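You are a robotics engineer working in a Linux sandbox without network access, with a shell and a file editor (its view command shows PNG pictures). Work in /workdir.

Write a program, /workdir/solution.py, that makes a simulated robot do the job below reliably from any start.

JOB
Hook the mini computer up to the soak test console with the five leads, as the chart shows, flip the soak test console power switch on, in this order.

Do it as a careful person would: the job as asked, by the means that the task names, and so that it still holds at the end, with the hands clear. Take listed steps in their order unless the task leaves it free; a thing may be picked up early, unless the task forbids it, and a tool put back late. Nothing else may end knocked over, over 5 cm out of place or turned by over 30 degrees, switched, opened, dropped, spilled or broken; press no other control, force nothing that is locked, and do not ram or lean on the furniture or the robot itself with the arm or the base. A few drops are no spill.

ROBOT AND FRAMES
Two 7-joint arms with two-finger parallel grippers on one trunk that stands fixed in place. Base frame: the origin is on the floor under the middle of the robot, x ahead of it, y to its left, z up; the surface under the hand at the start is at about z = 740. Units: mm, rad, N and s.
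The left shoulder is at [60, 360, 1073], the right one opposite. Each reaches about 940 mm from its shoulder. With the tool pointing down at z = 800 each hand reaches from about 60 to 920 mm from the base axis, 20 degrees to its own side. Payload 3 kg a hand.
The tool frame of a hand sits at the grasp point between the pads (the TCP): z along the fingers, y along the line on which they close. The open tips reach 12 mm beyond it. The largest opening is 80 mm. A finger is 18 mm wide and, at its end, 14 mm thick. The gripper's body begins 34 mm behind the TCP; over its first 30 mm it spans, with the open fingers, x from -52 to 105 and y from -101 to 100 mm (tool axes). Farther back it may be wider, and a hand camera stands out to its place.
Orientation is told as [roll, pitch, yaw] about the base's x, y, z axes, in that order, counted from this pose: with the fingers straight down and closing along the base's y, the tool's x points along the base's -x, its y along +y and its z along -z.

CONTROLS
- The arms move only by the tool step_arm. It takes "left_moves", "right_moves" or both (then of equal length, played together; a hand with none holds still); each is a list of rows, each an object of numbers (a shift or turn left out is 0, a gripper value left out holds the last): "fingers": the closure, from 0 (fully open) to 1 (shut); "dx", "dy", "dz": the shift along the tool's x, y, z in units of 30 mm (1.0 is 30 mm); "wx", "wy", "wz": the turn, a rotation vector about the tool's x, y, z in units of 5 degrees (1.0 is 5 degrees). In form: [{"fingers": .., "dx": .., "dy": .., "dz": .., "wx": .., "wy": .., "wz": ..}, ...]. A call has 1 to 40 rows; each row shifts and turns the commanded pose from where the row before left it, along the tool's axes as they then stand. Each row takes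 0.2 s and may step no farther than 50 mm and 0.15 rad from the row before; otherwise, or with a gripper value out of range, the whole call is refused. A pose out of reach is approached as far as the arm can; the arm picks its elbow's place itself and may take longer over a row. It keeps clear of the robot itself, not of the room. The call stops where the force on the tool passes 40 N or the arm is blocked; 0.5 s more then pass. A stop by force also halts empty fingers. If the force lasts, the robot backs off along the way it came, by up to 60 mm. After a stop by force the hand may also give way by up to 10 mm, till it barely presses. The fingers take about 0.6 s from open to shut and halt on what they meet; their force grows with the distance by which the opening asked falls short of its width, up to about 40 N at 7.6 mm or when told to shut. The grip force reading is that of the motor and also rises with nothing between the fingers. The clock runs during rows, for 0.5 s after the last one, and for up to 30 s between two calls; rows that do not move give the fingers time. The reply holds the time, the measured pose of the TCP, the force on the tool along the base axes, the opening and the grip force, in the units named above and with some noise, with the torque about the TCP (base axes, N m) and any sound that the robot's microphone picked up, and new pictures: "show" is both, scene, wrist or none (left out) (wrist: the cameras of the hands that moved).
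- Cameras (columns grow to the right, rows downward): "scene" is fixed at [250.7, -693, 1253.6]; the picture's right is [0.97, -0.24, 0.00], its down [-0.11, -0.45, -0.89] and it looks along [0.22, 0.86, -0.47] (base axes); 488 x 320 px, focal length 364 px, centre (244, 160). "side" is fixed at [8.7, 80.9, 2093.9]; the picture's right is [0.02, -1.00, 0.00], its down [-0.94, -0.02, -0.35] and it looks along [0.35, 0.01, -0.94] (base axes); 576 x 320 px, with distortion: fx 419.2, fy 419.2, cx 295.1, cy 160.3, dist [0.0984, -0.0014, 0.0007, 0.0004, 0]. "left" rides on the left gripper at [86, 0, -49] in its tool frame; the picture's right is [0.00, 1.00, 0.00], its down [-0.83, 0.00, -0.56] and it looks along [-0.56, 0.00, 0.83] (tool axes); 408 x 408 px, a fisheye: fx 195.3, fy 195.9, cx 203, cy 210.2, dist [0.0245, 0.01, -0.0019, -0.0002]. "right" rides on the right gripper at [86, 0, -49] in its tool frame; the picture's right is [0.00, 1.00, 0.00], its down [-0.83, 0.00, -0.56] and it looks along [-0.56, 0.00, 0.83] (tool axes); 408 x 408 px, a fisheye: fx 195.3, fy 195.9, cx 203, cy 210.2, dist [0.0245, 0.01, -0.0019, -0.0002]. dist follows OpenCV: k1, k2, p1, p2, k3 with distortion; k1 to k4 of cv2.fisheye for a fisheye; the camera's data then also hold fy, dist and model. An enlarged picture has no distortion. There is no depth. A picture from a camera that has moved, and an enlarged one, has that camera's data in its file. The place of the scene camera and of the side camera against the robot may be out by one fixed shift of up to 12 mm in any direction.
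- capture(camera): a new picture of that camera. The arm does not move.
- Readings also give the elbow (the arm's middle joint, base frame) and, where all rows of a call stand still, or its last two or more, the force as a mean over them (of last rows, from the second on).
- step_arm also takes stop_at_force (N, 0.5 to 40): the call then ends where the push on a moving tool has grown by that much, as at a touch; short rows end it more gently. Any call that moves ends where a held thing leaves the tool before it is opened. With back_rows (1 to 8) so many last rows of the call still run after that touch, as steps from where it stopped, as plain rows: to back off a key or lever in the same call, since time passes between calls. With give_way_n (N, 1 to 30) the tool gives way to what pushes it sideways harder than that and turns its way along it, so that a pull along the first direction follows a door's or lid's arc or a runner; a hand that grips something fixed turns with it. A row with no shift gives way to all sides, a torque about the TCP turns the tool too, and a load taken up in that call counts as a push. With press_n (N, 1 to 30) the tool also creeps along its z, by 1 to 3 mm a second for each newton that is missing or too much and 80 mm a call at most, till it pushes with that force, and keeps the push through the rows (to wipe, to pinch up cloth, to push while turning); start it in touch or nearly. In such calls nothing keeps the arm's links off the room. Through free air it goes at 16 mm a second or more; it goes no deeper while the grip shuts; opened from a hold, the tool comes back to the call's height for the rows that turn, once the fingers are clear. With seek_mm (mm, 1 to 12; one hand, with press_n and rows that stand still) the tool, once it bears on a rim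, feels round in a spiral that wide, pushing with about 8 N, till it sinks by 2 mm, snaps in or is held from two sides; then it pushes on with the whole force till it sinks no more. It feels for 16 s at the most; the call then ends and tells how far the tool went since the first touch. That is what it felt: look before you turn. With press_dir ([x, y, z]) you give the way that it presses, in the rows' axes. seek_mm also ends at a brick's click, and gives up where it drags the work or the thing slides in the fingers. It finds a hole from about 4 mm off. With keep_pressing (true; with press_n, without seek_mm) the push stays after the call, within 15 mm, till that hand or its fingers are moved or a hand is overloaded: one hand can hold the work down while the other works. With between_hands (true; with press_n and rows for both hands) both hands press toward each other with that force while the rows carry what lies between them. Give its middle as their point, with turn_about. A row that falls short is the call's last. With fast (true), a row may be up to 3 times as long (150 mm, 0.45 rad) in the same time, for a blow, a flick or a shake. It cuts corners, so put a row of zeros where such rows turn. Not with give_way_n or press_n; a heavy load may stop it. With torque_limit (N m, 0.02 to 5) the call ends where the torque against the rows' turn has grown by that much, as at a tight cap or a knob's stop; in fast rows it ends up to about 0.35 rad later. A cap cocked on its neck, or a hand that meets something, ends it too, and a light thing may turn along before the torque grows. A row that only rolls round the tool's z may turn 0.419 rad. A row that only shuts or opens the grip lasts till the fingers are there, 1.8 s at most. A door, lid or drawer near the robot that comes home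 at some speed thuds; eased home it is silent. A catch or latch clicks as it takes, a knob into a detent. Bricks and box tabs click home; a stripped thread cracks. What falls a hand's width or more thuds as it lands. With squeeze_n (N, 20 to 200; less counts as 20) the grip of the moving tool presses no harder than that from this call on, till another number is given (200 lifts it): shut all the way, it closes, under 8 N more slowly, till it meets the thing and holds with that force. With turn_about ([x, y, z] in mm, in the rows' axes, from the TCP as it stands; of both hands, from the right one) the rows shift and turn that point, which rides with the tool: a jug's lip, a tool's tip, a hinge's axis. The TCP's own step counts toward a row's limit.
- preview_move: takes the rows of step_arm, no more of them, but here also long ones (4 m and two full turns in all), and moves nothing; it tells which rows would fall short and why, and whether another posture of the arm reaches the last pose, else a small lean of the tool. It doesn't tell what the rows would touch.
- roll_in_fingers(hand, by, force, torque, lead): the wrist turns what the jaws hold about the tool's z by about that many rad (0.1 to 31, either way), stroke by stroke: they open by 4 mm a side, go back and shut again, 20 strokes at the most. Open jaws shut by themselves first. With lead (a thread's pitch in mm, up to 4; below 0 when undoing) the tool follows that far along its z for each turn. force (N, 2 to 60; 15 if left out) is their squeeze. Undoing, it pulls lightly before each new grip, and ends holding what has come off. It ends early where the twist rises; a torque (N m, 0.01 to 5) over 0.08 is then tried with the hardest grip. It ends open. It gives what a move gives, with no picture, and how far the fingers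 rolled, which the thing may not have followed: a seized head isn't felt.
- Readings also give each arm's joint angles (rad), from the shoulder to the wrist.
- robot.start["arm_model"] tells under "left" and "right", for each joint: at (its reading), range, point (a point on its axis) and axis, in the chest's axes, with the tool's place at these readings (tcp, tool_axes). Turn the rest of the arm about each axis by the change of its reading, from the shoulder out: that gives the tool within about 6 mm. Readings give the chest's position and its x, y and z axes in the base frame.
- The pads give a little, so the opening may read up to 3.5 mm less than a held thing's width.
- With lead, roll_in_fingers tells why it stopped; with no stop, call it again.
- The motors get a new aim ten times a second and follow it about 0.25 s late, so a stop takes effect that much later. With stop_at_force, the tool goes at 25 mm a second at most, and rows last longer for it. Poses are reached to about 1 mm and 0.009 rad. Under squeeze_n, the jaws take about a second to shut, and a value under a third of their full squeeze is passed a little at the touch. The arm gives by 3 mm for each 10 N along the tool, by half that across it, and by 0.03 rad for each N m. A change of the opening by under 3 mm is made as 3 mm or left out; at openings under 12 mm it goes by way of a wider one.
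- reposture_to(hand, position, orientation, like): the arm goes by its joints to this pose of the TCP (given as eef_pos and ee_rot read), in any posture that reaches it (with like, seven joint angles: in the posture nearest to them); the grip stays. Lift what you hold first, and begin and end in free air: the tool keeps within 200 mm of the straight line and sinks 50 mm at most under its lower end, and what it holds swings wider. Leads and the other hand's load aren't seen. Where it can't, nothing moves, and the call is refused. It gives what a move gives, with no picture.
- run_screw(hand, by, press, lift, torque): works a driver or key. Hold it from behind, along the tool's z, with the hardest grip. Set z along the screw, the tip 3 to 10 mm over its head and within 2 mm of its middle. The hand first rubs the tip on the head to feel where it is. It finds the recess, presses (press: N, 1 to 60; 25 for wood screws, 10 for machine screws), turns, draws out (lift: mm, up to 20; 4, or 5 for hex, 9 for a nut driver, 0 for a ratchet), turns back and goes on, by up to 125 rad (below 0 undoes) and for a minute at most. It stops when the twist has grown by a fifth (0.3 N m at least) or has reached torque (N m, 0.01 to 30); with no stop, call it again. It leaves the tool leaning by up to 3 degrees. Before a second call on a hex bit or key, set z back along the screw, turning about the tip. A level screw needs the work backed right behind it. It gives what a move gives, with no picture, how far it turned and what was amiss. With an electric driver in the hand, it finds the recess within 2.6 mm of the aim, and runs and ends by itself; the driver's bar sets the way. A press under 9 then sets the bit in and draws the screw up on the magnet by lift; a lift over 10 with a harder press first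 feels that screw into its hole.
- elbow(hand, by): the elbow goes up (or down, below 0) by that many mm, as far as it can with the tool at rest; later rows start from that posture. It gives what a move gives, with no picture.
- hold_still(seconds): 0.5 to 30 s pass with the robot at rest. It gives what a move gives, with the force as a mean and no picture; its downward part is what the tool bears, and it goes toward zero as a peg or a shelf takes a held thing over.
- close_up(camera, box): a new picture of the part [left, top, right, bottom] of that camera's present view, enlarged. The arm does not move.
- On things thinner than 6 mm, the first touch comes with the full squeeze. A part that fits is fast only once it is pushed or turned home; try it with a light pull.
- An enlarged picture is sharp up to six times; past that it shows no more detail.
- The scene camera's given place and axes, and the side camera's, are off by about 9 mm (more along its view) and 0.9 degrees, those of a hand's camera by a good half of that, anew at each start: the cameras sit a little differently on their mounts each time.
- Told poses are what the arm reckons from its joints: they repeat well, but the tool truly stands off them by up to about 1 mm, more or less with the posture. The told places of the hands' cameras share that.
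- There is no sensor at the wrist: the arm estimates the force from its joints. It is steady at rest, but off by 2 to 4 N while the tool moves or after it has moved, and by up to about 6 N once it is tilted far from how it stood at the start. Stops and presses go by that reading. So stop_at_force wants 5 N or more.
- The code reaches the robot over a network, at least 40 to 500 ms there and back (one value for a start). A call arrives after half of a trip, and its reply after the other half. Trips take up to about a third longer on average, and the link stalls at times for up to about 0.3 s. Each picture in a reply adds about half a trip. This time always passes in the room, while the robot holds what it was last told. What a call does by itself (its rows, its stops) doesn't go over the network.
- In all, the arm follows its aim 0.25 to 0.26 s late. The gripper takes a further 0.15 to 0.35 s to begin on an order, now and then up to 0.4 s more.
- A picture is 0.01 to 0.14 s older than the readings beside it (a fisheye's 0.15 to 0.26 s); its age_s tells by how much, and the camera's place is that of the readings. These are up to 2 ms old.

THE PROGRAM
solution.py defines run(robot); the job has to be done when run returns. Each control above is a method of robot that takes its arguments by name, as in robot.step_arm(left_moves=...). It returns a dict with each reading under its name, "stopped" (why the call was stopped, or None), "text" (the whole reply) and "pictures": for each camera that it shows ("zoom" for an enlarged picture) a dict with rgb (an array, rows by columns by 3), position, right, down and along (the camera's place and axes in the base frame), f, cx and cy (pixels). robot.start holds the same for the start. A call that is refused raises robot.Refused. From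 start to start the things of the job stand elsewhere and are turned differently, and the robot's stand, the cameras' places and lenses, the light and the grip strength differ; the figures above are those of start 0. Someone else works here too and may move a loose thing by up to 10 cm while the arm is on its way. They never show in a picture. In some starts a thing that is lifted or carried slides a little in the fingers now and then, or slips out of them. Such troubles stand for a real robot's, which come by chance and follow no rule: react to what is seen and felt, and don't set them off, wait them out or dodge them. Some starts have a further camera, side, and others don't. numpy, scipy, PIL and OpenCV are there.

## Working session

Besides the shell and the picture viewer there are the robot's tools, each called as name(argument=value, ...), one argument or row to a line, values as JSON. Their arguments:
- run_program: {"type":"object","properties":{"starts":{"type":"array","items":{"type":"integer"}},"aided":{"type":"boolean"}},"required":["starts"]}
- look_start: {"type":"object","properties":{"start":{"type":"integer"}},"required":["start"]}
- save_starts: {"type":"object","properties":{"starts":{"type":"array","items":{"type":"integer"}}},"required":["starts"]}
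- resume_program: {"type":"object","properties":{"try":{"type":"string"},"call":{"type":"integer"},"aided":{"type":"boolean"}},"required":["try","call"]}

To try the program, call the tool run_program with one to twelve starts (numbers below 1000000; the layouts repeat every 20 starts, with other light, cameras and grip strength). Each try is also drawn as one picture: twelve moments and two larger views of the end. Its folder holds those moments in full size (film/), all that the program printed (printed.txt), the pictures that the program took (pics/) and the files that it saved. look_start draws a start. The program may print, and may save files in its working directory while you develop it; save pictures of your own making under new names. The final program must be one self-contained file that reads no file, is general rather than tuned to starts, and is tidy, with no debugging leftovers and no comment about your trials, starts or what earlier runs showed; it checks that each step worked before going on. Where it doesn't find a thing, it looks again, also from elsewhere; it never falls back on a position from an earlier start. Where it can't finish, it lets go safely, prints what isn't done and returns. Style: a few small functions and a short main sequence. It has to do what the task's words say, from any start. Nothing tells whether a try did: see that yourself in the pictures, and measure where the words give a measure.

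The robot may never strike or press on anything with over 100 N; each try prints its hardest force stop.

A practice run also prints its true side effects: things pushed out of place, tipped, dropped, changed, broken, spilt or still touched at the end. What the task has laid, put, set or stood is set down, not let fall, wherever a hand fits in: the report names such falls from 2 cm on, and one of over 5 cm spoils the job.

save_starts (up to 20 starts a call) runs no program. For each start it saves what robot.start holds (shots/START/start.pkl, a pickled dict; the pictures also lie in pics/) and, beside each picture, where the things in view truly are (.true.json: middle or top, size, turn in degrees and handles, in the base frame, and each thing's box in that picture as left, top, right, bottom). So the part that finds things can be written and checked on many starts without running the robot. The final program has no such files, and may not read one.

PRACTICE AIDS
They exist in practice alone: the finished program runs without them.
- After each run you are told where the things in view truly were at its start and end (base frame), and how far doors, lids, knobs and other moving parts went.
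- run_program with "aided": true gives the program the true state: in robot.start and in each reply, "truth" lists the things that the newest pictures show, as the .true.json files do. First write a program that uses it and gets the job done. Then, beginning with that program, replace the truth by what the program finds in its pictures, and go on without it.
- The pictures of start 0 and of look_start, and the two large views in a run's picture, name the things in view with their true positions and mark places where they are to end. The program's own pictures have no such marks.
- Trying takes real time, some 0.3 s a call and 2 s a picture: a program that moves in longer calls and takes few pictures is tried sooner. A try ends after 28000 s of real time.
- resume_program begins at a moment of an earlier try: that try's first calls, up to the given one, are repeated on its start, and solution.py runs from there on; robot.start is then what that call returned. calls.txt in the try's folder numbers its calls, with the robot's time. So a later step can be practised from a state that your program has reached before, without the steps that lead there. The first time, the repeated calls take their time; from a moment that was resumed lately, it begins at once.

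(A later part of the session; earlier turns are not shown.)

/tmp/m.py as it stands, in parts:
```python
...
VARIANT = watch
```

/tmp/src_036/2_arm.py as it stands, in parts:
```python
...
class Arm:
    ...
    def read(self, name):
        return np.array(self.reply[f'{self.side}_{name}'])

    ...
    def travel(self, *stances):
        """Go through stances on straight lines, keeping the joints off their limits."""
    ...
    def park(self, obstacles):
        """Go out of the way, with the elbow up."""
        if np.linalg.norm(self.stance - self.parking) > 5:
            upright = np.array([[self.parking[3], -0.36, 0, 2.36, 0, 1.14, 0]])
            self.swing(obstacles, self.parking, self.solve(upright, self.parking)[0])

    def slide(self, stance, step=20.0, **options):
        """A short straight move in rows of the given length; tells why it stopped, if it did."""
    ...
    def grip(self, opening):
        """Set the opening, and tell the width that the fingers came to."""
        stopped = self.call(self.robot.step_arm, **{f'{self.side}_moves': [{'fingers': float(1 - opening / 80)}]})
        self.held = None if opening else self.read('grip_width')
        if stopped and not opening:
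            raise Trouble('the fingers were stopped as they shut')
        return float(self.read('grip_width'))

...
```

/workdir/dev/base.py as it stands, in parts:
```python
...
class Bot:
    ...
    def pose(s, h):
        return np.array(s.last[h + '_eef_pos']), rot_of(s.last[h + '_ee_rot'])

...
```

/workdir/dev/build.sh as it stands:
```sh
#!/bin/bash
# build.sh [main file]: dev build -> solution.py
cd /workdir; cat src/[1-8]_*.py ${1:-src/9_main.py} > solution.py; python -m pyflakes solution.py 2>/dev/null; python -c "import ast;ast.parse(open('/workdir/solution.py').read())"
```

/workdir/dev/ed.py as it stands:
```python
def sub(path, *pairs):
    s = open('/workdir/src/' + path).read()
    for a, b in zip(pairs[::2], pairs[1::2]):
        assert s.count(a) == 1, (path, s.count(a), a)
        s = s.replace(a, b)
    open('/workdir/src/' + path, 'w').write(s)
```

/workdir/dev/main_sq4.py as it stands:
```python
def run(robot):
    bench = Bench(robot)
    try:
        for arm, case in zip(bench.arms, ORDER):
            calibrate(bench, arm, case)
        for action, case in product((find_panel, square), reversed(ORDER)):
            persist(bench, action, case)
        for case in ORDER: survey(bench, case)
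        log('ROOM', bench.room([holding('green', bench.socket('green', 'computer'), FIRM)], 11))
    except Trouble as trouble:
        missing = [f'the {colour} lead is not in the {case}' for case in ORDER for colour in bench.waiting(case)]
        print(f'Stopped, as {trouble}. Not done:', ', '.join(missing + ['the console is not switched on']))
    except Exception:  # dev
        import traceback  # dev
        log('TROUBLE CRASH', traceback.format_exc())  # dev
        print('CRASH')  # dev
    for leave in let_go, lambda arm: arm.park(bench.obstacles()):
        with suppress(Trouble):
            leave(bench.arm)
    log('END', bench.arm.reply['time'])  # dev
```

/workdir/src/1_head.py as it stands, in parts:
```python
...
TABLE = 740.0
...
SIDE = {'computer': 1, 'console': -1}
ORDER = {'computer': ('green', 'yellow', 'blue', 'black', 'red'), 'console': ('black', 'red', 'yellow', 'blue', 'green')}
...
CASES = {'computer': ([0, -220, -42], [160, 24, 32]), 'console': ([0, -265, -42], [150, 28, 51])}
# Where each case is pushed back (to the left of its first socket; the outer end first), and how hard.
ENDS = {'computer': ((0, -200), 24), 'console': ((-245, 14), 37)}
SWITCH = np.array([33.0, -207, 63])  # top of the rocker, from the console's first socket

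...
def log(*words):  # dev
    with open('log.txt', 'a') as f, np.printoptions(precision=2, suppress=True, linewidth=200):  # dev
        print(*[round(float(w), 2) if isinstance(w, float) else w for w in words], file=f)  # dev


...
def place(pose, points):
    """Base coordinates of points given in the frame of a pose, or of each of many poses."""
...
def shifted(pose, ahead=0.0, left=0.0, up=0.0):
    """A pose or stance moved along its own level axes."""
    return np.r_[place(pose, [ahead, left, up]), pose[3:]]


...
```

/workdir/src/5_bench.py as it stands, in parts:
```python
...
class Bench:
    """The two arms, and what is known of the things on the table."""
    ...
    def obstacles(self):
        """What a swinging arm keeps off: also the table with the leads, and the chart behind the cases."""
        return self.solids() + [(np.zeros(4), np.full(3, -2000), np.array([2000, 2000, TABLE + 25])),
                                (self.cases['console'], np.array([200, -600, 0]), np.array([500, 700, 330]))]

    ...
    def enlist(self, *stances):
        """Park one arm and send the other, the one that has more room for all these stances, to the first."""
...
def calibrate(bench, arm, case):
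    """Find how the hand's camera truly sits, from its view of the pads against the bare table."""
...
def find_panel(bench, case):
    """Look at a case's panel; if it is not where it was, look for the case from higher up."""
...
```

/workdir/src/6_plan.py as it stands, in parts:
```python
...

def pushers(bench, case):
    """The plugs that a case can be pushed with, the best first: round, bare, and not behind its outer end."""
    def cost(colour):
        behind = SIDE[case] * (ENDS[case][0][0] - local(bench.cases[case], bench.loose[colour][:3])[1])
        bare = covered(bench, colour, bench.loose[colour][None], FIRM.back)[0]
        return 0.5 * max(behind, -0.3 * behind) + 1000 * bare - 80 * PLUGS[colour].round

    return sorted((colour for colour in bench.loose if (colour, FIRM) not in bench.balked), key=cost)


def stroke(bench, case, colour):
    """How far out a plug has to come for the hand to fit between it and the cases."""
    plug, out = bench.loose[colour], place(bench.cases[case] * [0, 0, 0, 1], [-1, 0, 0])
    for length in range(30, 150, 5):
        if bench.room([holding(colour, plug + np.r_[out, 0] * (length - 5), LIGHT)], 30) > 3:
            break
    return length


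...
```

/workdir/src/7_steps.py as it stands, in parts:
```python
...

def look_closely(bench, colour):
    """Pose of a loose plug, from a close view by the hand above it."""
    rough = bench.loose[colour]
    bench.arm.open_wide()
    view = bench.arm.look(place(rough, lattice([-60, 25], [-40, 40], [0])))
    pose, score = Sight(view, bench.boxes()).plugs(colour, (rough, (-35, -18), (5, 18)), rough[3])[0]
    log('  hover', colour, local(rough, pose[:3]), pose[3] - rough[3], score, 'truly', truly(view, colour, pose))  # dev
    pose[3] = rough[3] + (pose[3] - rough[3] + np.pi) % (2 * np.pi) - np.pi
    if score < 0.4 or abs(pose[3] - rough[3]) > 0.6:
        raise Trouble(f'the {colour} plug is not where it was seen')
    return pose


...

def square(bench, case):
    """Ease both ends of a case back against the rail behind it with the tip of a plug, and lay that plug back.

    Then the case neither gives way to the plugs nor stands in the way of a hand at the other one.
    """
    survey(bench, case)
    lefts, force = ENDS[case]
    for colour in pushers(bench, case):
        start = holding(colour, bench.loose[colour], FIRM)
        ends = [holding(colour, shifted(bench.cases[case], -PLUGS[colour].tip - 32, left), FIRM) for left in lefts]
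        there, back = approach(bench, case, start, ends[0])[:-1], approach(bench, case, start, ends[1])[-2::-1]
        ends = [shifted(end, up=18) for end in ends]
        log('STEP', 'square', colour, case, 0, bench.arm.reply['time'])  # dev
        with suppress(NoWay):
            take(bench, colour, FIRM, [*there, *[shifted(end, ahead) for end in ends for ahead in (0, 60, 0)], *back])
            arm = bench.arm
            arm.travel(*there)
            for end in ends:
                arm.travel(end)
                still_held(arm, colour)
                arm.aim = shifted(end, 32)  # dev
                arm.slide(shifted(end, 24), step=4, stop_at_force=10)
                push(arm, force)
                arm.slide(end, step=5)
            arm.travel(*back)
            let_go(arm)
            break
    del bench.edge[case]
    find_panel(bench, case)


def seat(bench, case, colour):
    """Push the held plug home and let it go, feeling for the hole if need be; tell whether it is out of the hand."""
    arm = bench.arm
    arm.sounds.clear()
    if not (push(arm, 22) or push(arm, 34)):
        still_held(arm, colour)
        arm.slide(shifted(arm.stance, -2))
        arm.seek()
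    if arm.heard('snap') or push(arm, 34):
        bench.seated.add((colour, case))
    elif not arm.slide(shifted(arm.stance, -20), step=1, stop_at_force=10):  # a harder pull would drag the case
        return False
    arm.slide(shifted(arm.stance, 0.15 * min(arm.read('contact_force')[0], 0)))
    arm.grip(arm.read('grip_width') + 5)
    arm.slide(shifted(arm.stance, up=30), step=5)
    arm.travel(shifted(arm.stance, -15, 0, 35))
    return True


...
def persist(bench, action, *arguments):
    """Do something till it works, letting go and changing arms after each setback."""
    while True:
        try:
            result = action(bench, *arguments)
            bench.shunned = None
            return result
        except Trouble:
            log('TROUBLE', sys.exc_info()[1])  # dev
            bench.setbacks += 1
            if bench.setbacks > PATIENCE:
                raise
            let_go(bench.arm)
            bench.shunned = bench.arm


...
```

```bash
cd /workdir; cat > dev/main_sq7.py <<'E'

def sides(bench, case):
    pose, (low, high) = bench.cases[case], CASES[case]
    on = np.r_[np.cos(pose[3]), np.sin(pose[3]), 0, 0, 0]
    for turn in (np.pi / 2, -np.pi / 2):
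        outer, inner = (np.r_[place(pose, [-20 - 34, left, high[2] - 6]), pose[3] + turn, 0] for left in (high[1] - 30, low[1] + 30)[::SIDE[case]])
        with suppress(NoWay):
            arm = bench.enlist(shifted(outer, up=50), outer, outer + 60 * on, inner, inner + 60 * on)
            break
    arm.grip(40)
    for stance in outer, inner, outer:
        arm.travel(stance)
        s = arm.slide(stance + 50 * on, step=1.3, stop_at_force=28)
        log('  SQUARE', case, (arm.read('eef_pos') - stance[:3]) @ on[:3], arm.read('contact_force'), arm.read('grip_width'), (s or '').split('limit')[-1][:20])
        arm.slide(stance)
    arm.slide(shifted(arm.stance, up=50))
    find_panel(bench, case)


def run(robot):
    bench = Bench(robot)
    try:
        for arm, case in zip(bench.arms, ORDER):
            calibrate(bench, arm, case)
        for action, case in product((find_panel, VARIANT), reversed(ORDER)):
            persist(bench, action, case)
    except Exception:
        import traceback
        log('TROUBLE CRASH', traceback.format_exc())
        print('CRASH')
E
(cat dev/main_sq7.py; echo "VARIANT = sides") > /tmp/m.py; bash dev/build.sh /tmp/m.py
```

```text
(no output)
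```

run_program(
  starts=[107,119,24,118],
  aided=true,
)

```text
start 107: the program ran to its end; ended at 125 s after 62 calls; force stops 0; side effects: none; picture: runs/041_start107/film.png
truly, at the start (base frame, mm): red power lead middle [381.0, 174.0, 743.0]; red power plug middle [395.0, 410.0, 746.0], turned -8.0 degrees; red power plug middle [368.0, -62.0, 746.0], turned 178.0 degrees; black video lead middle [430.0, 169.0, 743.0]; black video plug middle [440.0, 405.0, 745.0], turned -3.0 degrees; black video plug middle [416.0, -66.0, 745.0], turned 177.0 degrees; blue usb lead middle [270.0, 135.0, 742.0]; blue usb plug middle [282.0, 372.0, 745.0], turned -3.0 degrees; blue usb plug middle [258.0, -103.0, 745.0], turned 177.0 degrees; yellow network lead middle [449.0, 75.0, 743.0]; yellow network plug middle [457.0, 307.0, 746.0], turned -14.0 degrees; yellow network plug middle [483.0, -158.0, 747.0], turned -172.0 degrees; green sound lead middle [393.0, 267.0, 743.0]; green sound plug middle [425.0, 501.0, 745.0], turned -4.0 degrees; green sound plug middle [387.0, 35.0, 746.0], turned -166.0 degrees; soak test console power switch middle [504.0, -59.0, 839.0], turned to -0.0 degrees (shut 0.0, open 26.0)
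truly, at the end (base frame, mm): red power lead middle [381.0, 174.0, 743.0]; red power plug middle [395.0, 410.0, 746.0], turned -8.0 degrees; red power plug middle [368.0, -62.0, 746.0], turned 178.0 degrees; black video lead middle [430.0, 169.0, 743.0]; black video plug middle [440.0, 405.0, 745.0], turned -3.0 degrees; black video plug middle [416.0, -66.0, 745.0], turned 177.0 degrees; blue usb lead middle [270.0, 135.0, 742.0]; blue usb plug middle [282.0, 372.0, 745.0], turned -3.0 degrees; blue usb plug middle [258.0, -103.0, 745.0], turned 177.0 degrees; yellow network lead middle [449.0, 74.0, 743.0]; yellow network plug middle [457.0, 307.0, 746.0], turned -14.0 degrees; yellow network plug middle [483.0, -159.0, 746.0], turned -173.0 degrees; green sound lead middle [393.0, 267.0, 743.0]; green sound plug middle [425.0, 501.0, 745.0], turned -4.0 degrees; green sound plug middle [387.0, 35.0, 746.0], turned -166.0 degrees; soak test console power switch middle [526.0, -63.0, 839.0], turned to -0.0 degrees (shut 0.0, open 26.0)
truly, parts that move: soak test console power switch turns from 0 (shut) to 26 (open) degrees: -0 at the start, -0 to -0 on the way, -0 at the end

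start 119: the program ran to its end; ended at 138 s after 66 calls; force stops 0; side effects: none; picture: runs/041_start119/film.png
truly, at the start (base frame, mm): red power lead middle [481.0, -64.0, 743.0]; red power plug middle [454.0, 170.0, 746.0], turned 3.0 degrees; red power plug middle [506.0, -298.0, 746.0], turned -175.0 degrees; black video lead middle [536.0, 124.0, 742.0]; black video plug middle [553.0, 361.0, 745.0], turned -4.0 degrees; black video plug middle [519.0, -114.0, 745.0], turned 175.0 degrees; blue usb lead middle [367.0, 73.0, 742.0]; blue usb plug middle [358.0, 311.0, 745.0], turned 2.0 degrees; blue usb plug middle [377.0, -164.0, 745.0], turned -178.0 degrees; yellow network lead middle [500.0, 35.0, 743.0]; yellow network plug middle [492.0, 274.0, 746.0], turned 0.0 degrees; yellow network plug middle [521.0, -201.0, 747.0], turned -168.0 degrees; green sound lead middle [410.0, -10.0, 742.0]; green sound plug middle [409.0, 229.0, 745.0], turned 0.0 degrees; green sound plug middle [411.0, -249.0, 745.0], turned -180.0 degrees; soak test console power switch middle [613.0, -153.0, 839.0], turned to -0.0 degrees (shut 0.0, open 26.0)
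truly, at the end (base frame, mm): red power lead middle [481.0, -64.0, 743.0]; red power plug middle [454.0, 170.0, 746.0], turned 3.0 degrees; red power plug middle [506.0, -298.0, 746.0], turned -175.0 degrees; black video lead middle [536.0, 124.0, 742.0]; black video plug middle [553.0, 361.0, 745.0], turned -4.0 degrees; black video plug middle [519.0, -114.0, 745.0], turned 175.0 degrees; blue usb lead middle [367.0, 73.0, 742.0]; blue usb plug middle [358.0, 311.0, 745.0], turned 2.0 degrees; blue usb plug middle [377.0, -164.0, 745.0], turned -178.0 degrees; yellow network lead middle [500.0, 35.0, 743.0]; yellow network plug middle [492.0, 274.0, 746.0], turned 0.0 degrees; yellow network plug middle [521.0, -201.0, 747.0], turned -168.0 degrees; green sound lead middle [410.0, -10.0, 742.0]; green sound plug middle [409.0, 229.0, 745.0], turned 0.0 degrees; green sound plug middle [411.0, -249.0, 745.0], turned -180.0 degrees; soak test console power switch middle [631.0, -159.0, 839.0], turned to -0.0 degrees (shut 0.0, open 26.0)
truly, parts that move: soak test console power switch turns from 0 (shut) to 26 (open) degrees: -0 at the start, -0 to -0 on the way, -0 at the end

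start 24: the program ran to its end; ended at 132 s after 63 calls; force stops 0; side effects: none; picture: runs/041_start24/film.png
truly, at the start (base frame, mm): red power lead middle [570.0, 122.0, 742.0]; red power plug middle [566.0, 357.0, 746.0], turned 2.0 degrees; red power plug middle [579.0, -114.0, 746.0], turned -173.0 degrees; black video lead middle [606.0, 219.0, 742.0]; black video plug middle [596.0, 453.0, 745.0], turned -1.0 degrees; black video plug middle [615.0, -16.0, 745.0], turned -179.0 degrees; blue usb lead middle [432.0, 105.0, 742.0]; blue usb plug middle [413.0, 342.0, 745.0], turned 4.0 degrees; blue usb plug middle [450.0, -131.0, 745.0], turned -176.0 degrees; yellow network lead middle [548.0, 184.0, 742.0]; yellow network plug middle [551.0, 423.0, 746.0], turned 0.0 degrees; yellow network plug middle [549.0, -55.0, 746.0], turned 180.0 degrees; green sound lead middle [462.0, 223.0, 742.0]; green sound plug middle [464.0, 462.0, 745.0], turned 0.0 degrees; green sound plug middle [461.0, -15.0, 745.0], turned 180.0 degrees; soak test console power switch middle [662.0, -68.0, 839.0], turned to -0.0 degrees (shut 0.0, open 26.0)
truly, at the end (base frame, mm): red power lead middle [570.0, 122.0, 742.0]; red power plug middle [566.0, 357.0, 746.0], turned 2.0 degrees; red power plug middle [579.0, -114.0, 746.0], turned -173.0 degrees; black video lead middle [606.0, 219.0, 742.0]; black video plug middle [596.0, 453.0, 745.0], turned -1.0 degrees; black video plug middle [615.0, -16.0, 745.0], turned -179.0 degrees; blue usb lead middle [432.0, 105.0, 742.0]; blue usb plug middle [413.0, 342.0, 745.0], turned 4.0 degrees; blue usb plug middle [450.0, -131.0, 745.0], turned -176.0 degrees; yellow network lead middle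 [548.0, 184.0, 742.0]; yellow network plug middle [551.0, 423.0, 746.0], turned 0.0 degrees; yellow network plug middle [549.0, -55.0, 746.0], turned 180.0 degrees; green sound lead middle [462.0, 223.0, 742.0]; green sound plug middle [464.0, 462.0, 745.0], turned 0.0 degrees; green sound plug middle [461.0, -15.0, 745.0], turned 180.0 degrees; soak test console power switch middle [683.0, -72.0, 839.0], turned to -0.0 degrees (shut 0.0, open 26.0)
truly, parts that move: soak test console power switch turns from 0 (shut) to 26 (open) degrees: -0 at the start, -0 to -0 on the way, -0 at the end

start 118: the program ran to its end; ended at 123 s after 68 calls; force stops 0; side effects: none; picture: runs/041_start118/film.png
truly, at the start (base frame, mm): red power lead middle [407.0, 61.0, 743.0]; red power plug middle [351.0, 287.0, 753.0], turned 26.0 degrees; red power plug middle [423.0, -176.0, 746.0], turned -177.0 degrees; black video lead middle [489.0, 155.0, 742.0]; black video plug middle [496.0, 393.0, 745.0], turned -2.0 degrees; black video plug middle [481.0, -84.0, 745.0], turned 177.0 degrees; blue usb lead middle [332.0, 83.0, 742.0]; blue usb plug middle [345.0, 320.0, 745.0], turned -3.0 degrees; blue usb plug middle [320.0, -154.0, 745.0], turned 177.0 degrees; yellow network lead middle [461.0, 63.0, 742.0]; yellow network plug middle [465.0, 301.0, 746.0], turned -2.0 degrees; yellow network plug middle [460.0, -176.0, 746.0], turned 179.0 degrees; green sound lead middle [391.0, 215.0, 742.0]; green sound plug middle [432.0, 450.0, 745.0], turned -10.0 degrees; green sound plug middle [350.0, -21.0, 745.0], turned 170.0 degrees; soak test console power switch middle [573.0, -120.0, 839.0], turned to -0.0 degrees (shut 0.0, open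 26.0)
truly, at the end (base frame, mm): red power lead middle [407.0, 61.0, 743.0]; red power plug middle [351.0, 287.0, 753.0], turned 26.0 degrees; red power plug middle [423.0, -176.0, 746.0], turned -177.0 degrees; black video lead middle [489.0, 155.0, 742.0]; black video plug middle [496.0, 393.0, 745.0], turned -2.0 degrees; black video plug middle [481.0, -84.0, 745.0], turned 177.0 degrees; blue usb lead middle [332.0, 83.0, 742.0]; blue usb plug middle [345.0, 320.0, 745.0], turned -3.0 degrees; blue usb plug middle [320.0, -154.0, 745.0], turned 177.0 degrees; yellow network lead middle [461.0, 63.0, 742.0]; yellow network plug middle [465.0, 301.0, 746.0], turned -2.0 degrees; yellow network plug middle [460.0, -176.0, 746.0], turned 179.0 degrees; green sound lead middle [391.0, 215.0, 742.0]; green sound plug middle [432.0, 450.0, 745.0], turned -10.0 degrees; green sound plug middle [350.0, -21.0, 745.0], turned 170.0 degrees; soak test console power switch middle [580.0, -120.0, 839.0], turned to -0.0 degrees (shut 0.0, open 26.0)
truly, parts that move: soak test console power switch turns from 0 (shut) to 26 (open) degrees: -0 at the start, -0 to -0 on the way, -0 at the end
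```

```bash
cd /workdir; for d in runs/041*; do echo $d; grep -E "SQUARE|PANEL|TROUBLE" $d/log.txt | cut -c1-110; done
```

```text
runs/041_start107
PANEL console [474.89 148.34 782.    -0.03] moved [4.89 5.34 0.  ] 0.69812804 left
PANEL computer [477.59 418.51 782.    -0.03] moved [-2.21  5.01  0.  ] 0.70456535 left
  SQUARE console 42.62 [-20.7  -4.1   7.2] 37.1 
  SQUARE console 28.85 [-4.9  2.5  5.1] 39.4 stopped in row 28 (l
  SQUARE console 45.18 [-16.3   2.    6.3] 37.6 
PANEL console [485.48 142.48 782.     0.02] moved [10.78 -5.5   0.  ] 0.710797 left
  SQUARE computer 38.3 [-6.6  2.3  6.1] 39.0 stopped in row 39 (l
  SQUARE computer 46.35 [-17.7  -3.1   8.4] 37.8 
  SQUARE computer 40.96 [-9.1 -1.4  3.5] 38.9 stopped in row 39 (l
PANEL computer [499.88 416.72 782.    -0.01] moved [22.33 -1.21  0.  ] 0.70796883 left
runs/041_start118
PANEL console [526.63  85.6  782.     0.06] moved [-7.37  7.6   0.  ] 0.7113519 left
PANEL computer [549.94 373.63 782.    -0.  ] moved [ 3.69 -0.71  0.  ] 0.67449516 left
  SQUARE console 25.87 [-6.   1.7  0.1] 38.9 stopped in row 33 (l
  SQUARE console 25.83 [-4.7  2.   1.9] 39.2 stopped in row 27 (l
  SQUARE console 26.23 [-6.2  1.8  3.1] 38.9 stopped in row 32 (l
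PANEL console [533.43  85.31 782.     0.06] moved [ 6.77 -0.71  0.  ] 0.7223676 left
  SQUARE computer 18.99 [-7.2  1.9  4.3] 38.7 stopped in row 24 (l
  SQUARE computer 20.35 [-5.6 -0.6  0. ] 38.9 stopped in row 25 (l
  SQUARE computer 19.19 [-7.8  1.   5.4] 38.9 stopped in row 23 (l
PANEL computer [550.84 374.05 782.    -0.  ] moved [0.89 0.43 0.  ] 0.67304164 left
runs/041_start119
PANEL console [587.5   55.01 782.    -0.07] moved [16.5  17.01  0.  ] 0.55584276 left
PANEL computer [593.25 345.5  782.    -0.08] moved [-1.96 -2.73  0.  ] 0.51442635 left
  SQUARE console 43.21 [-20.5  -3.8   4. ] 37.2 
  SQUARE console 26.45 [-4.7  1.2  4.1] 39.1 stopped in row 27 (l
  SQUARE console 45.41 [-14.8   3.2   2.8] 37.7 
PANEL console [591.24  47.09 782.     0.01] moved [ 4.25 -7.67  0.  ] 0.574248 left
  SQUARE computer 23.46 [-5.3  0.3  2. ] 38.9 stopped in row 27 (l
  SQUARE computer 39.94 [-7.  -0.4  1.3] 38.9 stopped in row 39 (l
  SQUARE computer 25.04 [-6.7  0.1  0. ] 38.8 stopped in row 28 (l
PANEL computer [595.18 339.88 782.    -0.  ] moved [ 2.36 -5.45  0.  ] 0.51285076 left
runs/041_start24
PANEL console [637.45 139.61 782.    -0.05] moved [15.45  1.61  0.  ] 0.57012033 left
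PANEL computer [641.78 431.3  782.    -0.05] moved [ 5.24 -5.81  0.  ] 0.5152742 left
  SQUARE console 43.78 [-21.   -5.7   7.2] 37.2 
  SQUARE console 31.48 [-6.8  3.6  3.7] 39.0 stopped in row 32 (l
  SQUARE console 44.65 [-18.5   3.2   6.9] 37.2 
PANEL console [649.84 134.22 782.    -0.01] moved [12.66 -4.73  0.  ] 0.5968177 left
  SQUARE computer 25.57 [-6.3  2.4  2.5] 39.1 stopped in row 28 (l
  SQUARE computer 36.03 [-7.2  1.7  2.2] 38.8 stopped in row 36 (l
  SQUARE computer 27.28 [-5.9  0.1  3.1] 39.0 stopped in row 30 (l
PANEL computer [649.21 428.6  782.    -0.01] moved [ 7.54 -2.36  0.  ] 0.5207851 left
```

```bash
cd /workdir; cp -r src /tmp/src_039
python - <<'E'
import re,sys
sys.path.insert(0,'dev')
from ed import sub
s=open('src/7_steps.py').read()
a=s.index('def square(bench, case):'); b=s.index('def seat(bench, case, colour):')
s=s[:a]+s[b:]
new='''def square(bench, case):
    """Ease both ends of a case back against the rail behind it, with the springy outside of a half-open finger.

    Then the case neither gives way to the plugs nor stands in the way of a hand at the other one.
    """
    pose, (low, high) = bench.cases[case], CASES[case]
    inward = np.r_[np.cos(pose[3]), np.sin(pose[3]), 0, 0, 0]
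    for turn in np.pi / 2, -np.pi / 2:
        outer, inner = (np.r_[place(pose, [-48, left, high[2] - 6]), pose[3] + turn, 0]
                        for left in (high[1] - 30, low[1] + 30)[::SIDE[case]])
        with suppress(NoWay):
            arm = bench.enlist(shifted(outer, up=50), outer, outer + 50 * inward, inner, inner + 50 * inward)
            arm.grip(40)
            for stance in outer, inner, outer:
                arm.travel(stance)
                for length in 45, 70:
                    if arm.slide(stance + length * inward, step=1.3, stop_at_force=FIRMNESS[case]):
                        break
                log('  SQUARE', case, (arm.read('eef_pos') - stance[:3]) @ inward[:3], arm.read('contact_force'), arm.read('grip_width'))  # dev
                arm.slide(stance)
            arm.slide(shifted(outer, up=50))
            return find_panel(bench, case)


'''
s=s.replace('def look_closely(bench, colour):',new+'def look_closely(bench, colour):')
open('src/7_steps.py','w').write(s)
s=open('src/6_plan.py').read()
a=s.index('def pushers('); b=s.index('def stroke(')
open('src/6_plan.py','w').write(s[:a]+s[b:])
sub('src/1_head.py',"""# Where each case is pushed back (to the left of its first socket; the outer end first), and how hard.
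ENDS = {'computer': ((0, -200), 24), 'console': ((-245, 14), 37)}
""","""FIRMNESS = {'computer': 28, 'console': 38}  # a case that resists so hard a push stands against the rail behind it
""")
E
sed -i "s/        for case in ORDER: survey(bench, case)//" dev/main_sq4.py; bash dev/build.sh dev/main_sq4.py; grep -n "def let_go" -A10 src/7_steps.py | head -14
```

```text
73:def let_go(arm):
74-    """Set down what the hand may hold, and rise."""
75-    if arm.stance[2] < TABLE + 85:
76-        if arm.held is not None and arm.read('grip_width') > 2:
77-            arm.slide(np.r_[arm.stance[:2], min(TABLE + 12, arm.stance[2]), arm.stance[3:]], step=2.5, stop_at_force=6)
78-        if arm.held is not None:
79-            arm.grip(arm.read('grip_width') + 9)
80-        arm.slide(np.r_[arm.stance[:2], TABLE + 90, arm.stance[3:]])
81-
82-
83-def move(bench, case, colour, attempt, most_covered=1):Traceback (most recent call last):
  File "<stdin>", line 37, in <module>
  File "/workdir/dev/ed.py", line 2, in sub
    s = open('/workdir/src/' + path).read()
        ~~~~^^^^^^^^^^^^^^^^^^^^^^^^
FileNotFoundError: [Errno 2] No such file or directory: '/workdir/src/src/1_head.py'
```

run_program(
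  starts=[118,101,30,102],
  aided=true,
)

```text
start 118: the program ran to its end; ended at 51 s after 32 calls; force stops 0; side effects: none; picture: runs/042_start118/film.png
truly, at the start (base frame, mm): red power lead middle [407.0, 61.0, 743.0]; red power plug middle [351.0, 287.0, 753.0], turned 26.0 degrees; red power plug middle [423.0, -176.0, 746.0], turned -177.0 degrees; black video lead middle [489.0, 155.0, 742.0]; black video plug middle [496.0, 393.0, 745.0], turned -2.0 degrees; black video plug middle [481.0, -84.0, 745.0], turned 177.0 degrees; blue usb lead middle [332.0, 83.0, 742.0]; blue usb plug middle [345.0, 320.0, 745.0], turned -3.0 degrees; blue usb plug middle [320.0, -154.0, 745.0], turned 177.0 degrees; yellow network lead middle [461.0, 63.0, 742.0]; yellow network plug middle [465.0, 301.0, 746.0], turned -2.0 degrees; yellow network plug middle [460.0, -176.0, 746.0], turned 179.0 degrees; green sound lead middle [391.0, 215.0, 742.0]; green sound plug middle [432.0, 450.0, 745.0], turned -10.0 degrees; green sound plug middle [350.0, -21.0, 745.0], turned 170.0 degrees; soak test console power switch middle [573.0, -120.0, 839.0], turned to -0.0 degrees (shut 0.0, open 26.0)
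truly, at the end (base frame, mm): red power lead middle [407.0, 61.0, 743.0]; red power plug middle [351.0, 287.0, 753.0], turned 26.0 degrees; red power plug middle [423.0, -176.0, 746.0], turned -177.0 degrees; black video lead middle [489.0, 155.0, 742.0]; black video plug middle [496.0, 393.0, 745.0], turned -2.0 degrees; black video plug middle [481.0, -84.0, 745.0], turned 177.0 degrees; blue usb lead middle [332.0, 83.0, 742.0]; blue usb plug middle [345.0, 320.0, 745.0], turned -3.0 degrees; blue usb plug middle [320.0, -154.0, 745.0], turned 177.0 degrees; yellow network lead middle [461.0, 63.0, 742.0]; yellow network plug middle [465.0, 301.0, 746.0], turned -2.0 degrees; yellow network plug middle [460.0, -176.0, 746.0], turned 179.0 degrees; green sound lead middle [391.0, 215.0, 742.0]; green sound plug middle [432.0, 450.0, 745.0], turned -10.0 degrees; green sound plug middle [350.0, -21.0, 745.0], turned 170.0 degrees; soak test console power switch middle [573.0, -120.0, 839.0], turned to -0.0 degrees (shut 0.0, open 26.0)
truly, parts that move: soak test console power switch turns from 0 (shut) to 26 (open) degrees: -0 at the start, -0 to -0 on the way, -0 at the end
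CRASH

start 101: the program ran to its end; ended at 56 s after 32 calls; force stops 0; side effects: none; picture: runs/042_start101/film.png
truly, at the start (base frame, mm): red power lead middle [384.0, 24.0, 742.0]; red power plug middle [430.0, 257.0, 746.0], turned -11.0 degrees; red power plug middle [338.0, -210.0, 746.0], turned 169.0 degrees; black video lead middle [477.0, 165.0, 742.0]; black video plug middle [488.0, 403.0, 745.0], turned -2.0 degrees; black video plug middle [467.0, -74.0, 745.0], turned 178.0 degrees; blue usb lead middle [329.0, 202.0, 742.0]; blue usb plug middle [345.0, 439.0, 745.0], turned -4.0 degrees; blue usb plug middle [314.0, -35.0, 745.0], turned 176.0 degrees; yellow network lead middle [442.0, 87.0, 742.0]; yellow network plug middle [438.0, 325.0, 746.0], turned 1.0 degrees; yellow network plug middle [447.0, -152.0, 746.0], turned -179.0 degrees; green sound lead middle [373.0, 170.0, 742.0]; green sound plug middle [386.0, 409.0, 745.0], turned -3.0 degrees; green sound plug middle [354.0, -68.0, 745.0], turned 173.0 degrees; soak test console power switch middle [566.0, -127.0, 839.0], turned to -0.0 degrees (shut 0.0, open 26.0)
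truly, at the end (base frame, mm): red power lead middle [384.0, 24.0, 742.0]; red power plug middle [430.0, 257.0, 746.0], turned -11.0 degrees; red power plug middle [338.0, -210.0, 746.0], turned 169.0 degrees; black video lead middle [477.0, 165.0, 742.0]; black video plug middle [488.0, 403.0, 745.0], turned -2.0 degrees; black video plug middle [467.0, -74.0, 745.0], turned 178.0 degrees; blue usb lead middle [329.0, 202.0, 742.0]; blue usb plug middle [345.0, 439.0, 745.0], turned -4.0 degrees; blue usb plug middle [314.0, -35.0, 745.0], turned 176.0 degrees; yellow network lead middle [442.0, 87.0, 742.0]; yellow network plug middle [438.0, 325.0, 746.0], turned 1.0 degrees; yellow network plug middle [447.0, -152.0, 746.0], turned -179.0 degrees; green sound lead middle [373.0, 170.0, 742.0]; green sound plug middle [386.0, 409.0, 745.0], turned -3.0 degrees; green sound plug middle [354.0, -68.0, 745.0], turned 173.0 degrees; soak test console power switch middle [566.0, -127.0, 839.0], turned to -0.0 degrees (shut 0.0, open 26.0)
truly, parts that move: soak test console power switch turns from 0 (shut) to 26 (open) degrees: -0 at the start, -0 to -0 on the way, -0 at the end
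CRASH

start 30: the program ran to its end; ended at 47 s after 31 calls; force stops 2, the hardest at 44 N; side effects: none; picture: runs/042_start30/film.png
truly, at the start (base frame, mm): red power lead middle [358.0, 123.0, 745.0]; red power plug middle [349.0, 358.0, 746.0], turned 1.0 degrees; red power plug middle [393.0, -110.0, 747.0], turned -163.0 degrees; black video lead middle [437.0, 174.0, 742.0]; black video plug middle [438.0, 413.0, 745.0], turned 0.0 degrees; black video plug middle [436.0, -64.0, 745.0], turned 180.0 degrees; blue usb lead middle [288.0, 33.0, 742.0]; blue usb plug middle [272.0, 270.0, 745.0], turned 4.0 degrees; blue usb plug middle [303.0, -204.0, 745.0], turned -176.0 degrees; yellow network lead middle [377.0, 25.0, 743.0]; yellow network plug middle [390.0, 259.0, 746.0], turned 1.0 degrees; yellow network plug middle [366.0, -212.0, 746.0], turned 179.0 degrees; green sound lead middle [350.0, 181.0, 743.0]; green sound plug middle [398.0, 411.0, 745.0], turned -8.0 degrees; green sound plug middle [315.0, -49.0, 745.0], turned -179.0 degrees; soak test console power switch middle [505.0, -116.0, 839.0], turned to -0.0 degrees (shut 0.0, open 26.0)
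truly, at the end (base frame, mm): red power lead middle [358.0, 123.0, 745.0]; red power plug middle [349.0, 358.0, 746.0], turned 1.0 degrees; red power plug middle [393.0, -110.0, 747.0], turned -163.0 degrees; black video lead middle [437.0, 174.0, 742.0]; black video plug middle [438.0, 413.0, 745.0], turned 0.0 degrees; black video plug middle [436.0, -64.0, 745.0], turned 180.0 degrees; blue usb lead middle [288.0, 33.0, 742.0]; blue usb plug middle [272.0, 270.0, 745.0], turned 4.0 degrees; blue usb plug middle [303.0, -204.0, 745.0], turned -176.0 degrees; yellow network lead middle [377.0, 25.0, 743.0]; yellow network plug middle [390.0, 259.0, 746.0], turned 1.0 degrees; yellow network plug middle [366.0, -212.0, 746.0], turned 179.0 degrees; green sound lead middle [350.0, 181.0, 743.0]; green sound plug middle [398.0, 411.0, 745.0], turned -8.0 degrees; green sound plug middle [315.0, -49.0, 745.0], turned -179.0 degrees; soak test console power switch middle [523.0, -110.0, 839.0], turned to -0.0 degrees (shut 0.0, open 26.0)
truly, parts that move: soak test console power switch turns from 0 (shut) to 26 (open) degrees: -0 at the start, -0 to -0 on the way, -0 at the end
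CRASH

start 102: the program ran to its end; ended at 53 s after 34 calls; force stops 0; side effects: none; picture: runs/042_start102/film.png
truly, at the start (base frame, mm): red power lead middle [371.0, 54.0, 742.0]; red power plug middle [368.0, 291.0, 746.0], turned 1.0 degrees; red power plug middle [374.0, -184.0, 746.0], turned -179.0 degrees; black video lead middle [434.0, 51.0, 743.0]; black video plug middle [431.0, 288.0, 745.0], turned 0.0 degrees; black video plug middle [461.0, -184.0, 746.0], turned -167.0 degrees; blue usb lead middle [282.0, 12.0, 743.0]; blue usb plug middle [296.0, 248.0, 749.0], turned -5.0 degrees; blue usb plug middle [280.0, -226.0, 745.0], turned 180.0 degrees; yellow network lead middle [424.0, -37.0, 744.0]; yellow network plug middle [404.0, 198.0, 747.0], turned 4.0 degrees; yellow network plug middle [442.0, -272.0, 746.0], turned -175.0 degrees; green sound lead middle [301.0, 146.0, 742.0]; green sound plug middle [297.0, 384.0, 745.0], turned 0.0 degrees; green sound plug middle [302.0, -91.0, 745.0], turned -180.0 degrees; soak test console power switch middle [520.0, -177.0, 839.0], turned to -0.0 degrees (shut 0.0, open 26.0)
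truly, at the end (base frame, mm): red power lead middle [371.0, 54.0, 742.0]; red power plug middle [368.0, 291.0, 746.0], turned 1.0 degrees; red power plug middle [374.0, -184.0, 746.0], turned -179.0 degrees; black video lead middle [434.0, 51.0, 743.0]; black video plug middle [431.0, 288.0, 745.0], turned 0.0 degrees; black video plug middle [461.0, -184.0, 746.0], turned -167.0 degrees; blue usb lead middle [282.0, 12.0, 743.0]; blue usb plug middle [296.0, 248.0, 749.0], turned -5.0 degrees; blue usb plug middle [280.0, -226.0, 745.0], turned 180.0 degrees; yellow network lead middle [424.0, -37.0, 744.0]; yellow network plug middle [404.0, 198.0, 747.0], turned 4.0 degrees; yellow network plug middle [442.0, -272.0, 746.0], turned -175.0 degrees; green sound lead middle [301.0, 146.0, 742.0]; green sound plug middle [297.0, 384.0, 745.0], turned 0.0 degrees; green sound plug middle [302.0, -91.0, 745.0], turned -180.0 degrees; soak test console power switch middle [528.0, -179.0, 839.0], turned to -0.0 degrees (shut 0.0, open 26.0)
truly, parts that move: soak test console power switch turns from 0 (shut) to 26 (open) degrees: -0 at the start, -0 to -0 on the way, -0 at the end
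CRASH
```

```bash
cd /workdir; for d in runs/042*; do echo $d; grep -E "SQUARE|PANEL|TROUBLE|ROOM" $d/log.txt | cut -c1-110; done
```

```text
runs/042_start101
PANEL console [523.31  75.74 782.     0.04] moved [-12.69  -4.26   0.  ] 0.5854062 left
PANEL computer [514.37 342.96 782.     0.14] moved [ 2.64 10.42  0.  ] 0.5717738 left
TROUBLE CRASH Traceback (most recent call last):
runs/042_start102
PANEL console [475.74  25.56 782.     0.04] moved [-4.26  6.56  0.  ] 0.47463855 left
PANEL computer [486.8  303.04 782.     0.  ] moved [-3.45 10.47  0.  ] 0.4180099 left
TROUBLE CRASH Traceback (most recent call last):
runs/042_start118
PANEL console [526.53  85.63 782.     0.06] moved [-7.47  7.63  0.  ] 0.7149803 left
PANEL computer [549.81 373.94 782.    -0.  ] moved [ 3.56 -0.39  0.  ] 0.67678165 left
TROUBLE CRASH Traceback (most recent call last):
runs/042_start30
PANEL console [483.99  89.25 782.    -0.08] moved [7.99 7.25 0.  ] 0.609418 left
PANEL computer [490.82 387.3  782.    -0.09] moved [-0.1   2.82  0.  ] 0.5764035 left
TROUBLE CRASH Traceback (most recent call last):
```

```bash
cd /workdir; python - <<'E'
import sys
sys.path.insert(0,'dev')
from ed import sub
sub('1_head.py',"""# Where each case is pushed back (to the left of its first socket; the outer end first), and how hard.
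ENDS = {'computer': ((0, -200), 24), 'console': ((-245, 14), 37)}
""","""FIRMNESS = {'computer': 28, 'console': 38}  # a case that resists so hard a push stands against the rail behind it
""")
E
tail -32 runs/042_start30/log.txt | cut -c1-220
```

```text
  swing left [ 418.19 -141.4   877.      1.49    0.  ] 8
  way attempt 25 dist 3.31 slack 0.31 room 25.07
    l repo 29.4 [ 504.3  181.5 1102.4] [-0.21  0.11  0.19] F [-1.2 -1.  -1. ] w 80.1 q [ 0.84 -0.27 -0.51  2.26  0.12  1.1   0.5 ]  
    l repo 31.0 [ 521.6  -35.2 1245.4] [-0.51  0.14  0.24] F [-2.1 -1.5 -0.3] w 80.1 q [ 1.19 -0.05 -0.58  1.8   0.45  1.11  0.74]  
    l repo 32.8 [ 462.8 -116.8  976. ] [0.06 0.29 0.96] F [-1.1  0.2 -1.1] w 80.1 q [ 1.61  0.52 -0.93  1.84  0.8   1.15  1.28]  
    l repo 34.5 [ 418.2 -141.4  876.9] [0.   0.   1.49] F [-1.5 -0.3  1.6] w 80.1 q [ 2.03  1.11 -1.3   1.88  1.18  1.2   1.78]  
    l step 35.9 [ 418.1 -141.4  876.9] [ 0.   -0.    1.49] F [ 0.4 -1.8  0.3] w 39.9 q [ 2.03  1.11 -1.3   1.88  1.18  1.2   1.78]  
    l repo 37.0 [ 418.6 -141.4  827.1] [ 0.   -0.    1.49] F [-1.3 -0.5  0.1] w 39.9 q [ 1.97  1.11 -1.17  1.87  1.19  1.09  1.78]  
TROUBLE CRASH Traceback (most recent call last):
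  File "solution.py", line 1315, in run
    persist(bench, action, case)
    ~~~~~~~^^^^^^^^^^^^^^^^^^^^^
  File "solution.py", line 1250, in persist
    result = action(bench, *arguments)
  File "solution.py", line 1029, in square
    if arm.slide(stance + length * inward, step=1.3, stop_at_force=FIRMNESS[case]):
                                                                   ^^^^^^^^
NameError: name 'FIRMNESS' is not defined

  swing left [ 370.    660.   1105.      0.77    0.  ] 1
  way attempt 5 dist 3.38 slack 0.67 room -7.13
    l repo 38.2 [ 443.3 -111.7  839.3] [0.05 0.04 1.52] F [-1.1 -0.2  0. ] w 39.9 q [ 1.88  1.   -1.13  1.91  1.15  1.07  1.73] stopped (left hand): the force on the tool passed its limit at 40 N (the readings are from a
  REFUSED the left arm was stopped: stopped (left hand): the force on the tool passed its limit at 40 N (the readings are from after the stop); the commanded pose is now the measured one
  way attempt 0 dist 3.22 slack 0.67 room -7.87
    l repo 39.4 [456.9 -85.7 847. ] [0.1  0.05 1.49] F [-0.8 -1.5 -0.5] w 37.1 q [ 1.8   0.91 -1.1   1.93  1.08  1.08  1.65] stopped (left hand): the force on the tool passed its limit at 44 N (the readings are from afte
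  REFUSED the left arm was stopped: stopped (left hand): the force on the tool passed its limit at 44 N (the readings are from after the stop); the commanded pose is now the measured one
  way attempt 6 dist 3.06 slack 0.67 room -3.54
    l repo 40.8 [515.5  45.6 929.2] [0.17 0.27 1.28] F [-1.2  1.1  0.3] w 33.6 q [ 1.55  0.53 -1.11  2.06  0.86  1.15  1.23]  
    l repo 43.1 [526.2 185.  994.3] [0.01 0.49 0.97] F [-0.9 -1.5  0.1] w 33.6 q [ 1.2   0.1  -1.    2.2   0.58  1.17  0.85]  
    l repo 44.9 [ 505.8  439.5 1037.6] [-0.1   0.32  0.82] F [-0.4 -0.7  0.7] w 33.6 q [ 0.61 -0.19 -0.85  2.28  0.13  1.19  0.56]  
    l repo 47.4 [ 370.9  660.1 1104.1] [0.   0.   0.77] F [ 1.  -1.4 -0.5] w 33.6 q [ 0.01 -0.5  -0.69  2.37 -0.33  1.19  0.28]  
END 47.4
```

```bash
cd /workdir; python - <<'E'
import sys
sys.path.insert(0,'dev')
from ed import sub
sub('7_steps.py',"def let_go(arm):\n    \"\"\"Set down what the hand may hold, and rise.\"\"\"\n    if arm.stance[2] < TABLE + 85:",
"def let_go(arm, height=90):\n    \"\"\"Set down what the hand may hold, and rise to a height over the table.\"\"\"\n    if arm.stance[2] < TABLE + height - 5:",
"arm.slide(np.r_[arm.stance[:2], TABLE + 90, arm.stance[3:]])","arm.slide(np.r_[arm.stance[:2], TABLE + height, arm.stance[3:]])",
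"            let_go(bench.arm)\n            bench.shunned","            let_go(bench.arm, 135)\n            bench.shunned",
"            arm.slide(shifted(outer, up=50))\n","            let_go(arm, 135)\n")
sub('9_main.py',"    for leave in let_go, lambda arm: arm.park(bench.obstacles()):\n        with suppress(Trouble):\n            leave(bench.arm)\n",
"    with suppress(Trouble):\n        let_go(bench.arm, 135)\n        bench.arm.park(bench.obstacles())\n")
E
bash dev/build.sh dev/main_sq4.py; grep -n "Arm.held\|\.held" src/*.py | cut -c1-150
```

```text
src/2_arm.py:15:        self.held = None  # the width that the fingers have shut on
src/2_arm.py:196:        self.held = None if opening else self.read('grip_width')
src/7_steps.py:69:    if arm.read('grip_width') < arm.held - 3:
src/7_steps.py:76:        if arm.held is not None and arm.read('grip_width') > 2:
src/7_steps.py:78:        if arm.held is not None:
```

run_program(
  starts=[118,101],
  aided=true,
)

```text
start 118: the program ran to its end; ended at 129 s after 70 calls; force stops 1, the hardest at 43 N; side effects: none; picture: runs/043_start118/film.png
truly, at the start (base frame, mm): red power lead middle [407.0, 61.0, 743.0]; red power plug middle [351.0, 287.0, 753.0], turned 26.0 degrees; red power plug middle [423.0, -176.0, 746.0], turned -177.0 degrees; black video lead middle [489.0, 155.0, 742.0]; black video plug middle [496.0, 393.0, 745.0], turned -2.0 degrees; black video plug middle [481.0, -84.0, 745.0], turned 177.0 degrees; blue usb lead middle [332.0, 83.0, 742.0]; blue usb plug middle [345.0, 320.0, 745.0], turned -3.0 degrees; blue usb plug middle [320.0, -154.0, 745.0], turned 177.0 degrees; yellow network lead middle [461.0, 63.0, 742.0]; yellow network plug middle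 [465.0, 301.0, 746.0], turned -2.0 degrees; yellow network plug middle [460.0, -176.0, 746.0], turned 179.0 degrees; green sound lead middle [391.0, 215.0, 742.0]; green sound plug middle [432.0, 450.0, 745.0], turned -10.0 degrees; green sound plug middle [350.0, -21.0, 745.0], turned 170.0 degrees; soak test console power switch middle [573.0, -120.0, 839.0], turned to -0.0 degrees (shut 0.0, open 26.0)
truly, at the end (base frame, mm): red power lead middle [407.0, 61.0, 743.0]; red power plug middle [351.0, 287.0, 753.0], turned 26.0 degrees; red power plug middle [423.0, -176.0, 746.0], turned -177.0 degrees; black video lead middle [489.0, 155.0, 742.0]; black video plug middle [496.0, 393.0, 745.0], turned -2.0 degrees; black video plug middle [481.0, -84.0, 745.0], turned 177.0 degrees; blue usb lead middle [332.0, 83.0, 742.0]; blue usb plug middle [345.0, 320.0, 745.0], turned -3.0 degrees; blue usb plug middle [320.0, -154.0, 745.0], turned 177.0 degrees; yellow network lead middle [461.0, 63.0, 742.0]; yellow network plug middle [465.0, 301.0, 746.0], turned -2.0 degrees; yellow network plug middle [460.0, -176.0, 746.0], turned 179.0 degrees; green sound lead middle [391.0, 215.0, 742.0]; green sound plug middle [432.0, 450.0, 745.0], turned -10.0 degrees; green sound plug middle [350.0, -21.0, 745.0], turned 170.0 degrees; soak test console power switch middle [583.0, -118.0, 839.0], turned to -0.0 degrees (shut 0.0, open 26.0)
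truly, parts that move: soak test console power switch turns from 0 (shut) to 26 (open) degrees: -0 at the start, -0 to -0 on the way, -0 at the end

start 101: the program ran to its end; ended at 150 s after 72 calls; force stops 4, the hardest at 45 N; side effects: none; picture: runs/043_start101/film.png
truly, at the start (base frame, mm): red power lead middle [384.0, 24.0, 742.0]; red power plug middle [430.0, 257.0, 746.0], turned -11.0 degrees; red power plug middle [338.0, -210.0, 746.0], turned 169.0 degrees; black video lead middle [477.0, 165.0, 742.0]; black video plug middle [488.0, 403.0, 745.0], turned -2.0 degrees; black video plug middle [467.0, -74.0, 745.0], turned 178.0 degrees; blue usb lead middle [329.0, 202.0, 742.0]; blue usb plug middle [345.0, 439.0, 745.0], turned -4.0 degrees; blue usb plug middle [314.0, -35.0, 745.0], turned 176.0 degrees; yellow network lead middle [442.0, 87.0, 742.0]; yellow network plug middle [438.0, 325.0, 746.0], turned 1.0 degrees; yellow network plug middle [447.0, -152.0, 746.0], turned -179.0 degrees; green sound lead middle [373.0, 170.0, 742.0]; green sound plug middle [386.0, 409.0, 745.0], turned -3.0 degrees; green sound plug middle [354.0, -68.0, 745.0], turned 173.0 degrees; soak test console power switch middle [566.0, -127.0, 839.0], turned to -0.0 degrees (shut 0.0, open 26.0)
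truly, at the end (base frame, mm): red power lead middle [384.0, 24.0, 742.0]; red power plug middle [430.0, 257.0, 746.0], turned -11.0 degrees; red power plug middle [338.0, -210.0, 746.0], turned 169.0 degrees; black video lead middle [477.0, 165.0, 742.0]; black video plug middle [488.0, 403.0, 745.0], turned -2.0 degrees; black video plug middle [467.0, -74.0, 745.0], turned 178.0 degrees; blue usb lead middle [329.0, 202.0, 742.0]; blue usb plug middle [345.0, 439.0, 745.0], turned -4.0 degrees; blue usb plug middle [314.0, -35.0, 745.0], turned 176.0 degrees; yellow network lead middle [442.0, 87.0, 742.0]; yellow network plug middle [438.0, 325.0, 746.0], turned 1.0 degrees; yellow network plug middle [447.0, -152.0, 746.0], turned -179.0 degrees; green sound lead middle [373.0, 170.0, 742.0]; green sound plug middle [386.0, 409.0, 745.0], turned -3.0 degrees; green sound plug middle [354.0, -68.0, 745.0], turned 173.0 degrees; soak test console power switch middle [581.0, -128.0, 839.0], turned to -0.0 degrees (shut 0.0, open 26.0)
truly, parts that move: soak test console power switch turns from 0 (shut) to 26 (open) degrees: -0 at the start, -0 to -0 on the way, -0 at the end
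```

```bash
cd /workdir; for d in runs/043*; do echo $d; grep -E "SQUARE|PANEL|TROUBLE|ROOM" $d/log.txt | cut -c1-110; done
```

```text
runs/043_start101
PANEL console [523.67  75.14 782.     0.04] moved [-12.33  -4.86   0.  ] 0.58422714 left
PANEL computer [514.18 342.67 782.     0.15] moved [ 2.41 10.17  0.  ] 0.56914765 left
  SQUARE console 28.74 [-8.1  2.7  3.8] 39.0
  SQUARE console 28.7 [-2.6  0.7  1.2] 34.9
  SQUARE console 33.38 [-1.  -1.1  0. ] 29.4
PANEL console [534.06  74.24 782.     0.06] moved [10.35 -1.29  0.  ] 0.60666144 left
  SQUARE computer 32.24 [-3.  -0.6  1.1] 39.7
  SQUARE computer 20.7 [-3.   0.8  5.2] 37.6
  SQUARE computer 48.43 [-7.7 -1.5  3.5] 37.1
PANEL computer [545.09 353.53 782.     0.01] moved [32.16  6.27  0.  ] 0.57030416 left
ROOM -3.76
runs/043_start118
PANEL console [526.97  85.65 782.     0.06] moved [-7.03  7.65  0.  ] 0.7126004 left
PANEL computer [550.03 374.05 782.    -0.01] moved [ 3.78 -0.29  0.  ] 0.67571354 left
  SQUARE console 19.45 [-7.7  1.1  2. ] 38.7
  SQUARE console 35.75 [-8.9  1.4  0.8] 38.5
  SQUARE console 23.81 [-7.5  1.   2.3] 33.9
PANEL console [549.64  89.62 782.    -0.  ] moved [22.87  2.55  0.  ] 0.71797067 left
  SQUARE computer 12.8 [-5.5 -0.1  3.9] 39.2
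  SQUARE computer 13.97 [-6.8  1.   2.8] 39.2
  SQUARE computer 13.1 [-5.7  0.2  2.1] 39.4
PANEL computer [550.92 374.05 782.    -0.  ] moved [0.88 0.01 0.  ] 0.67013633 left
ROOM 6.89
```

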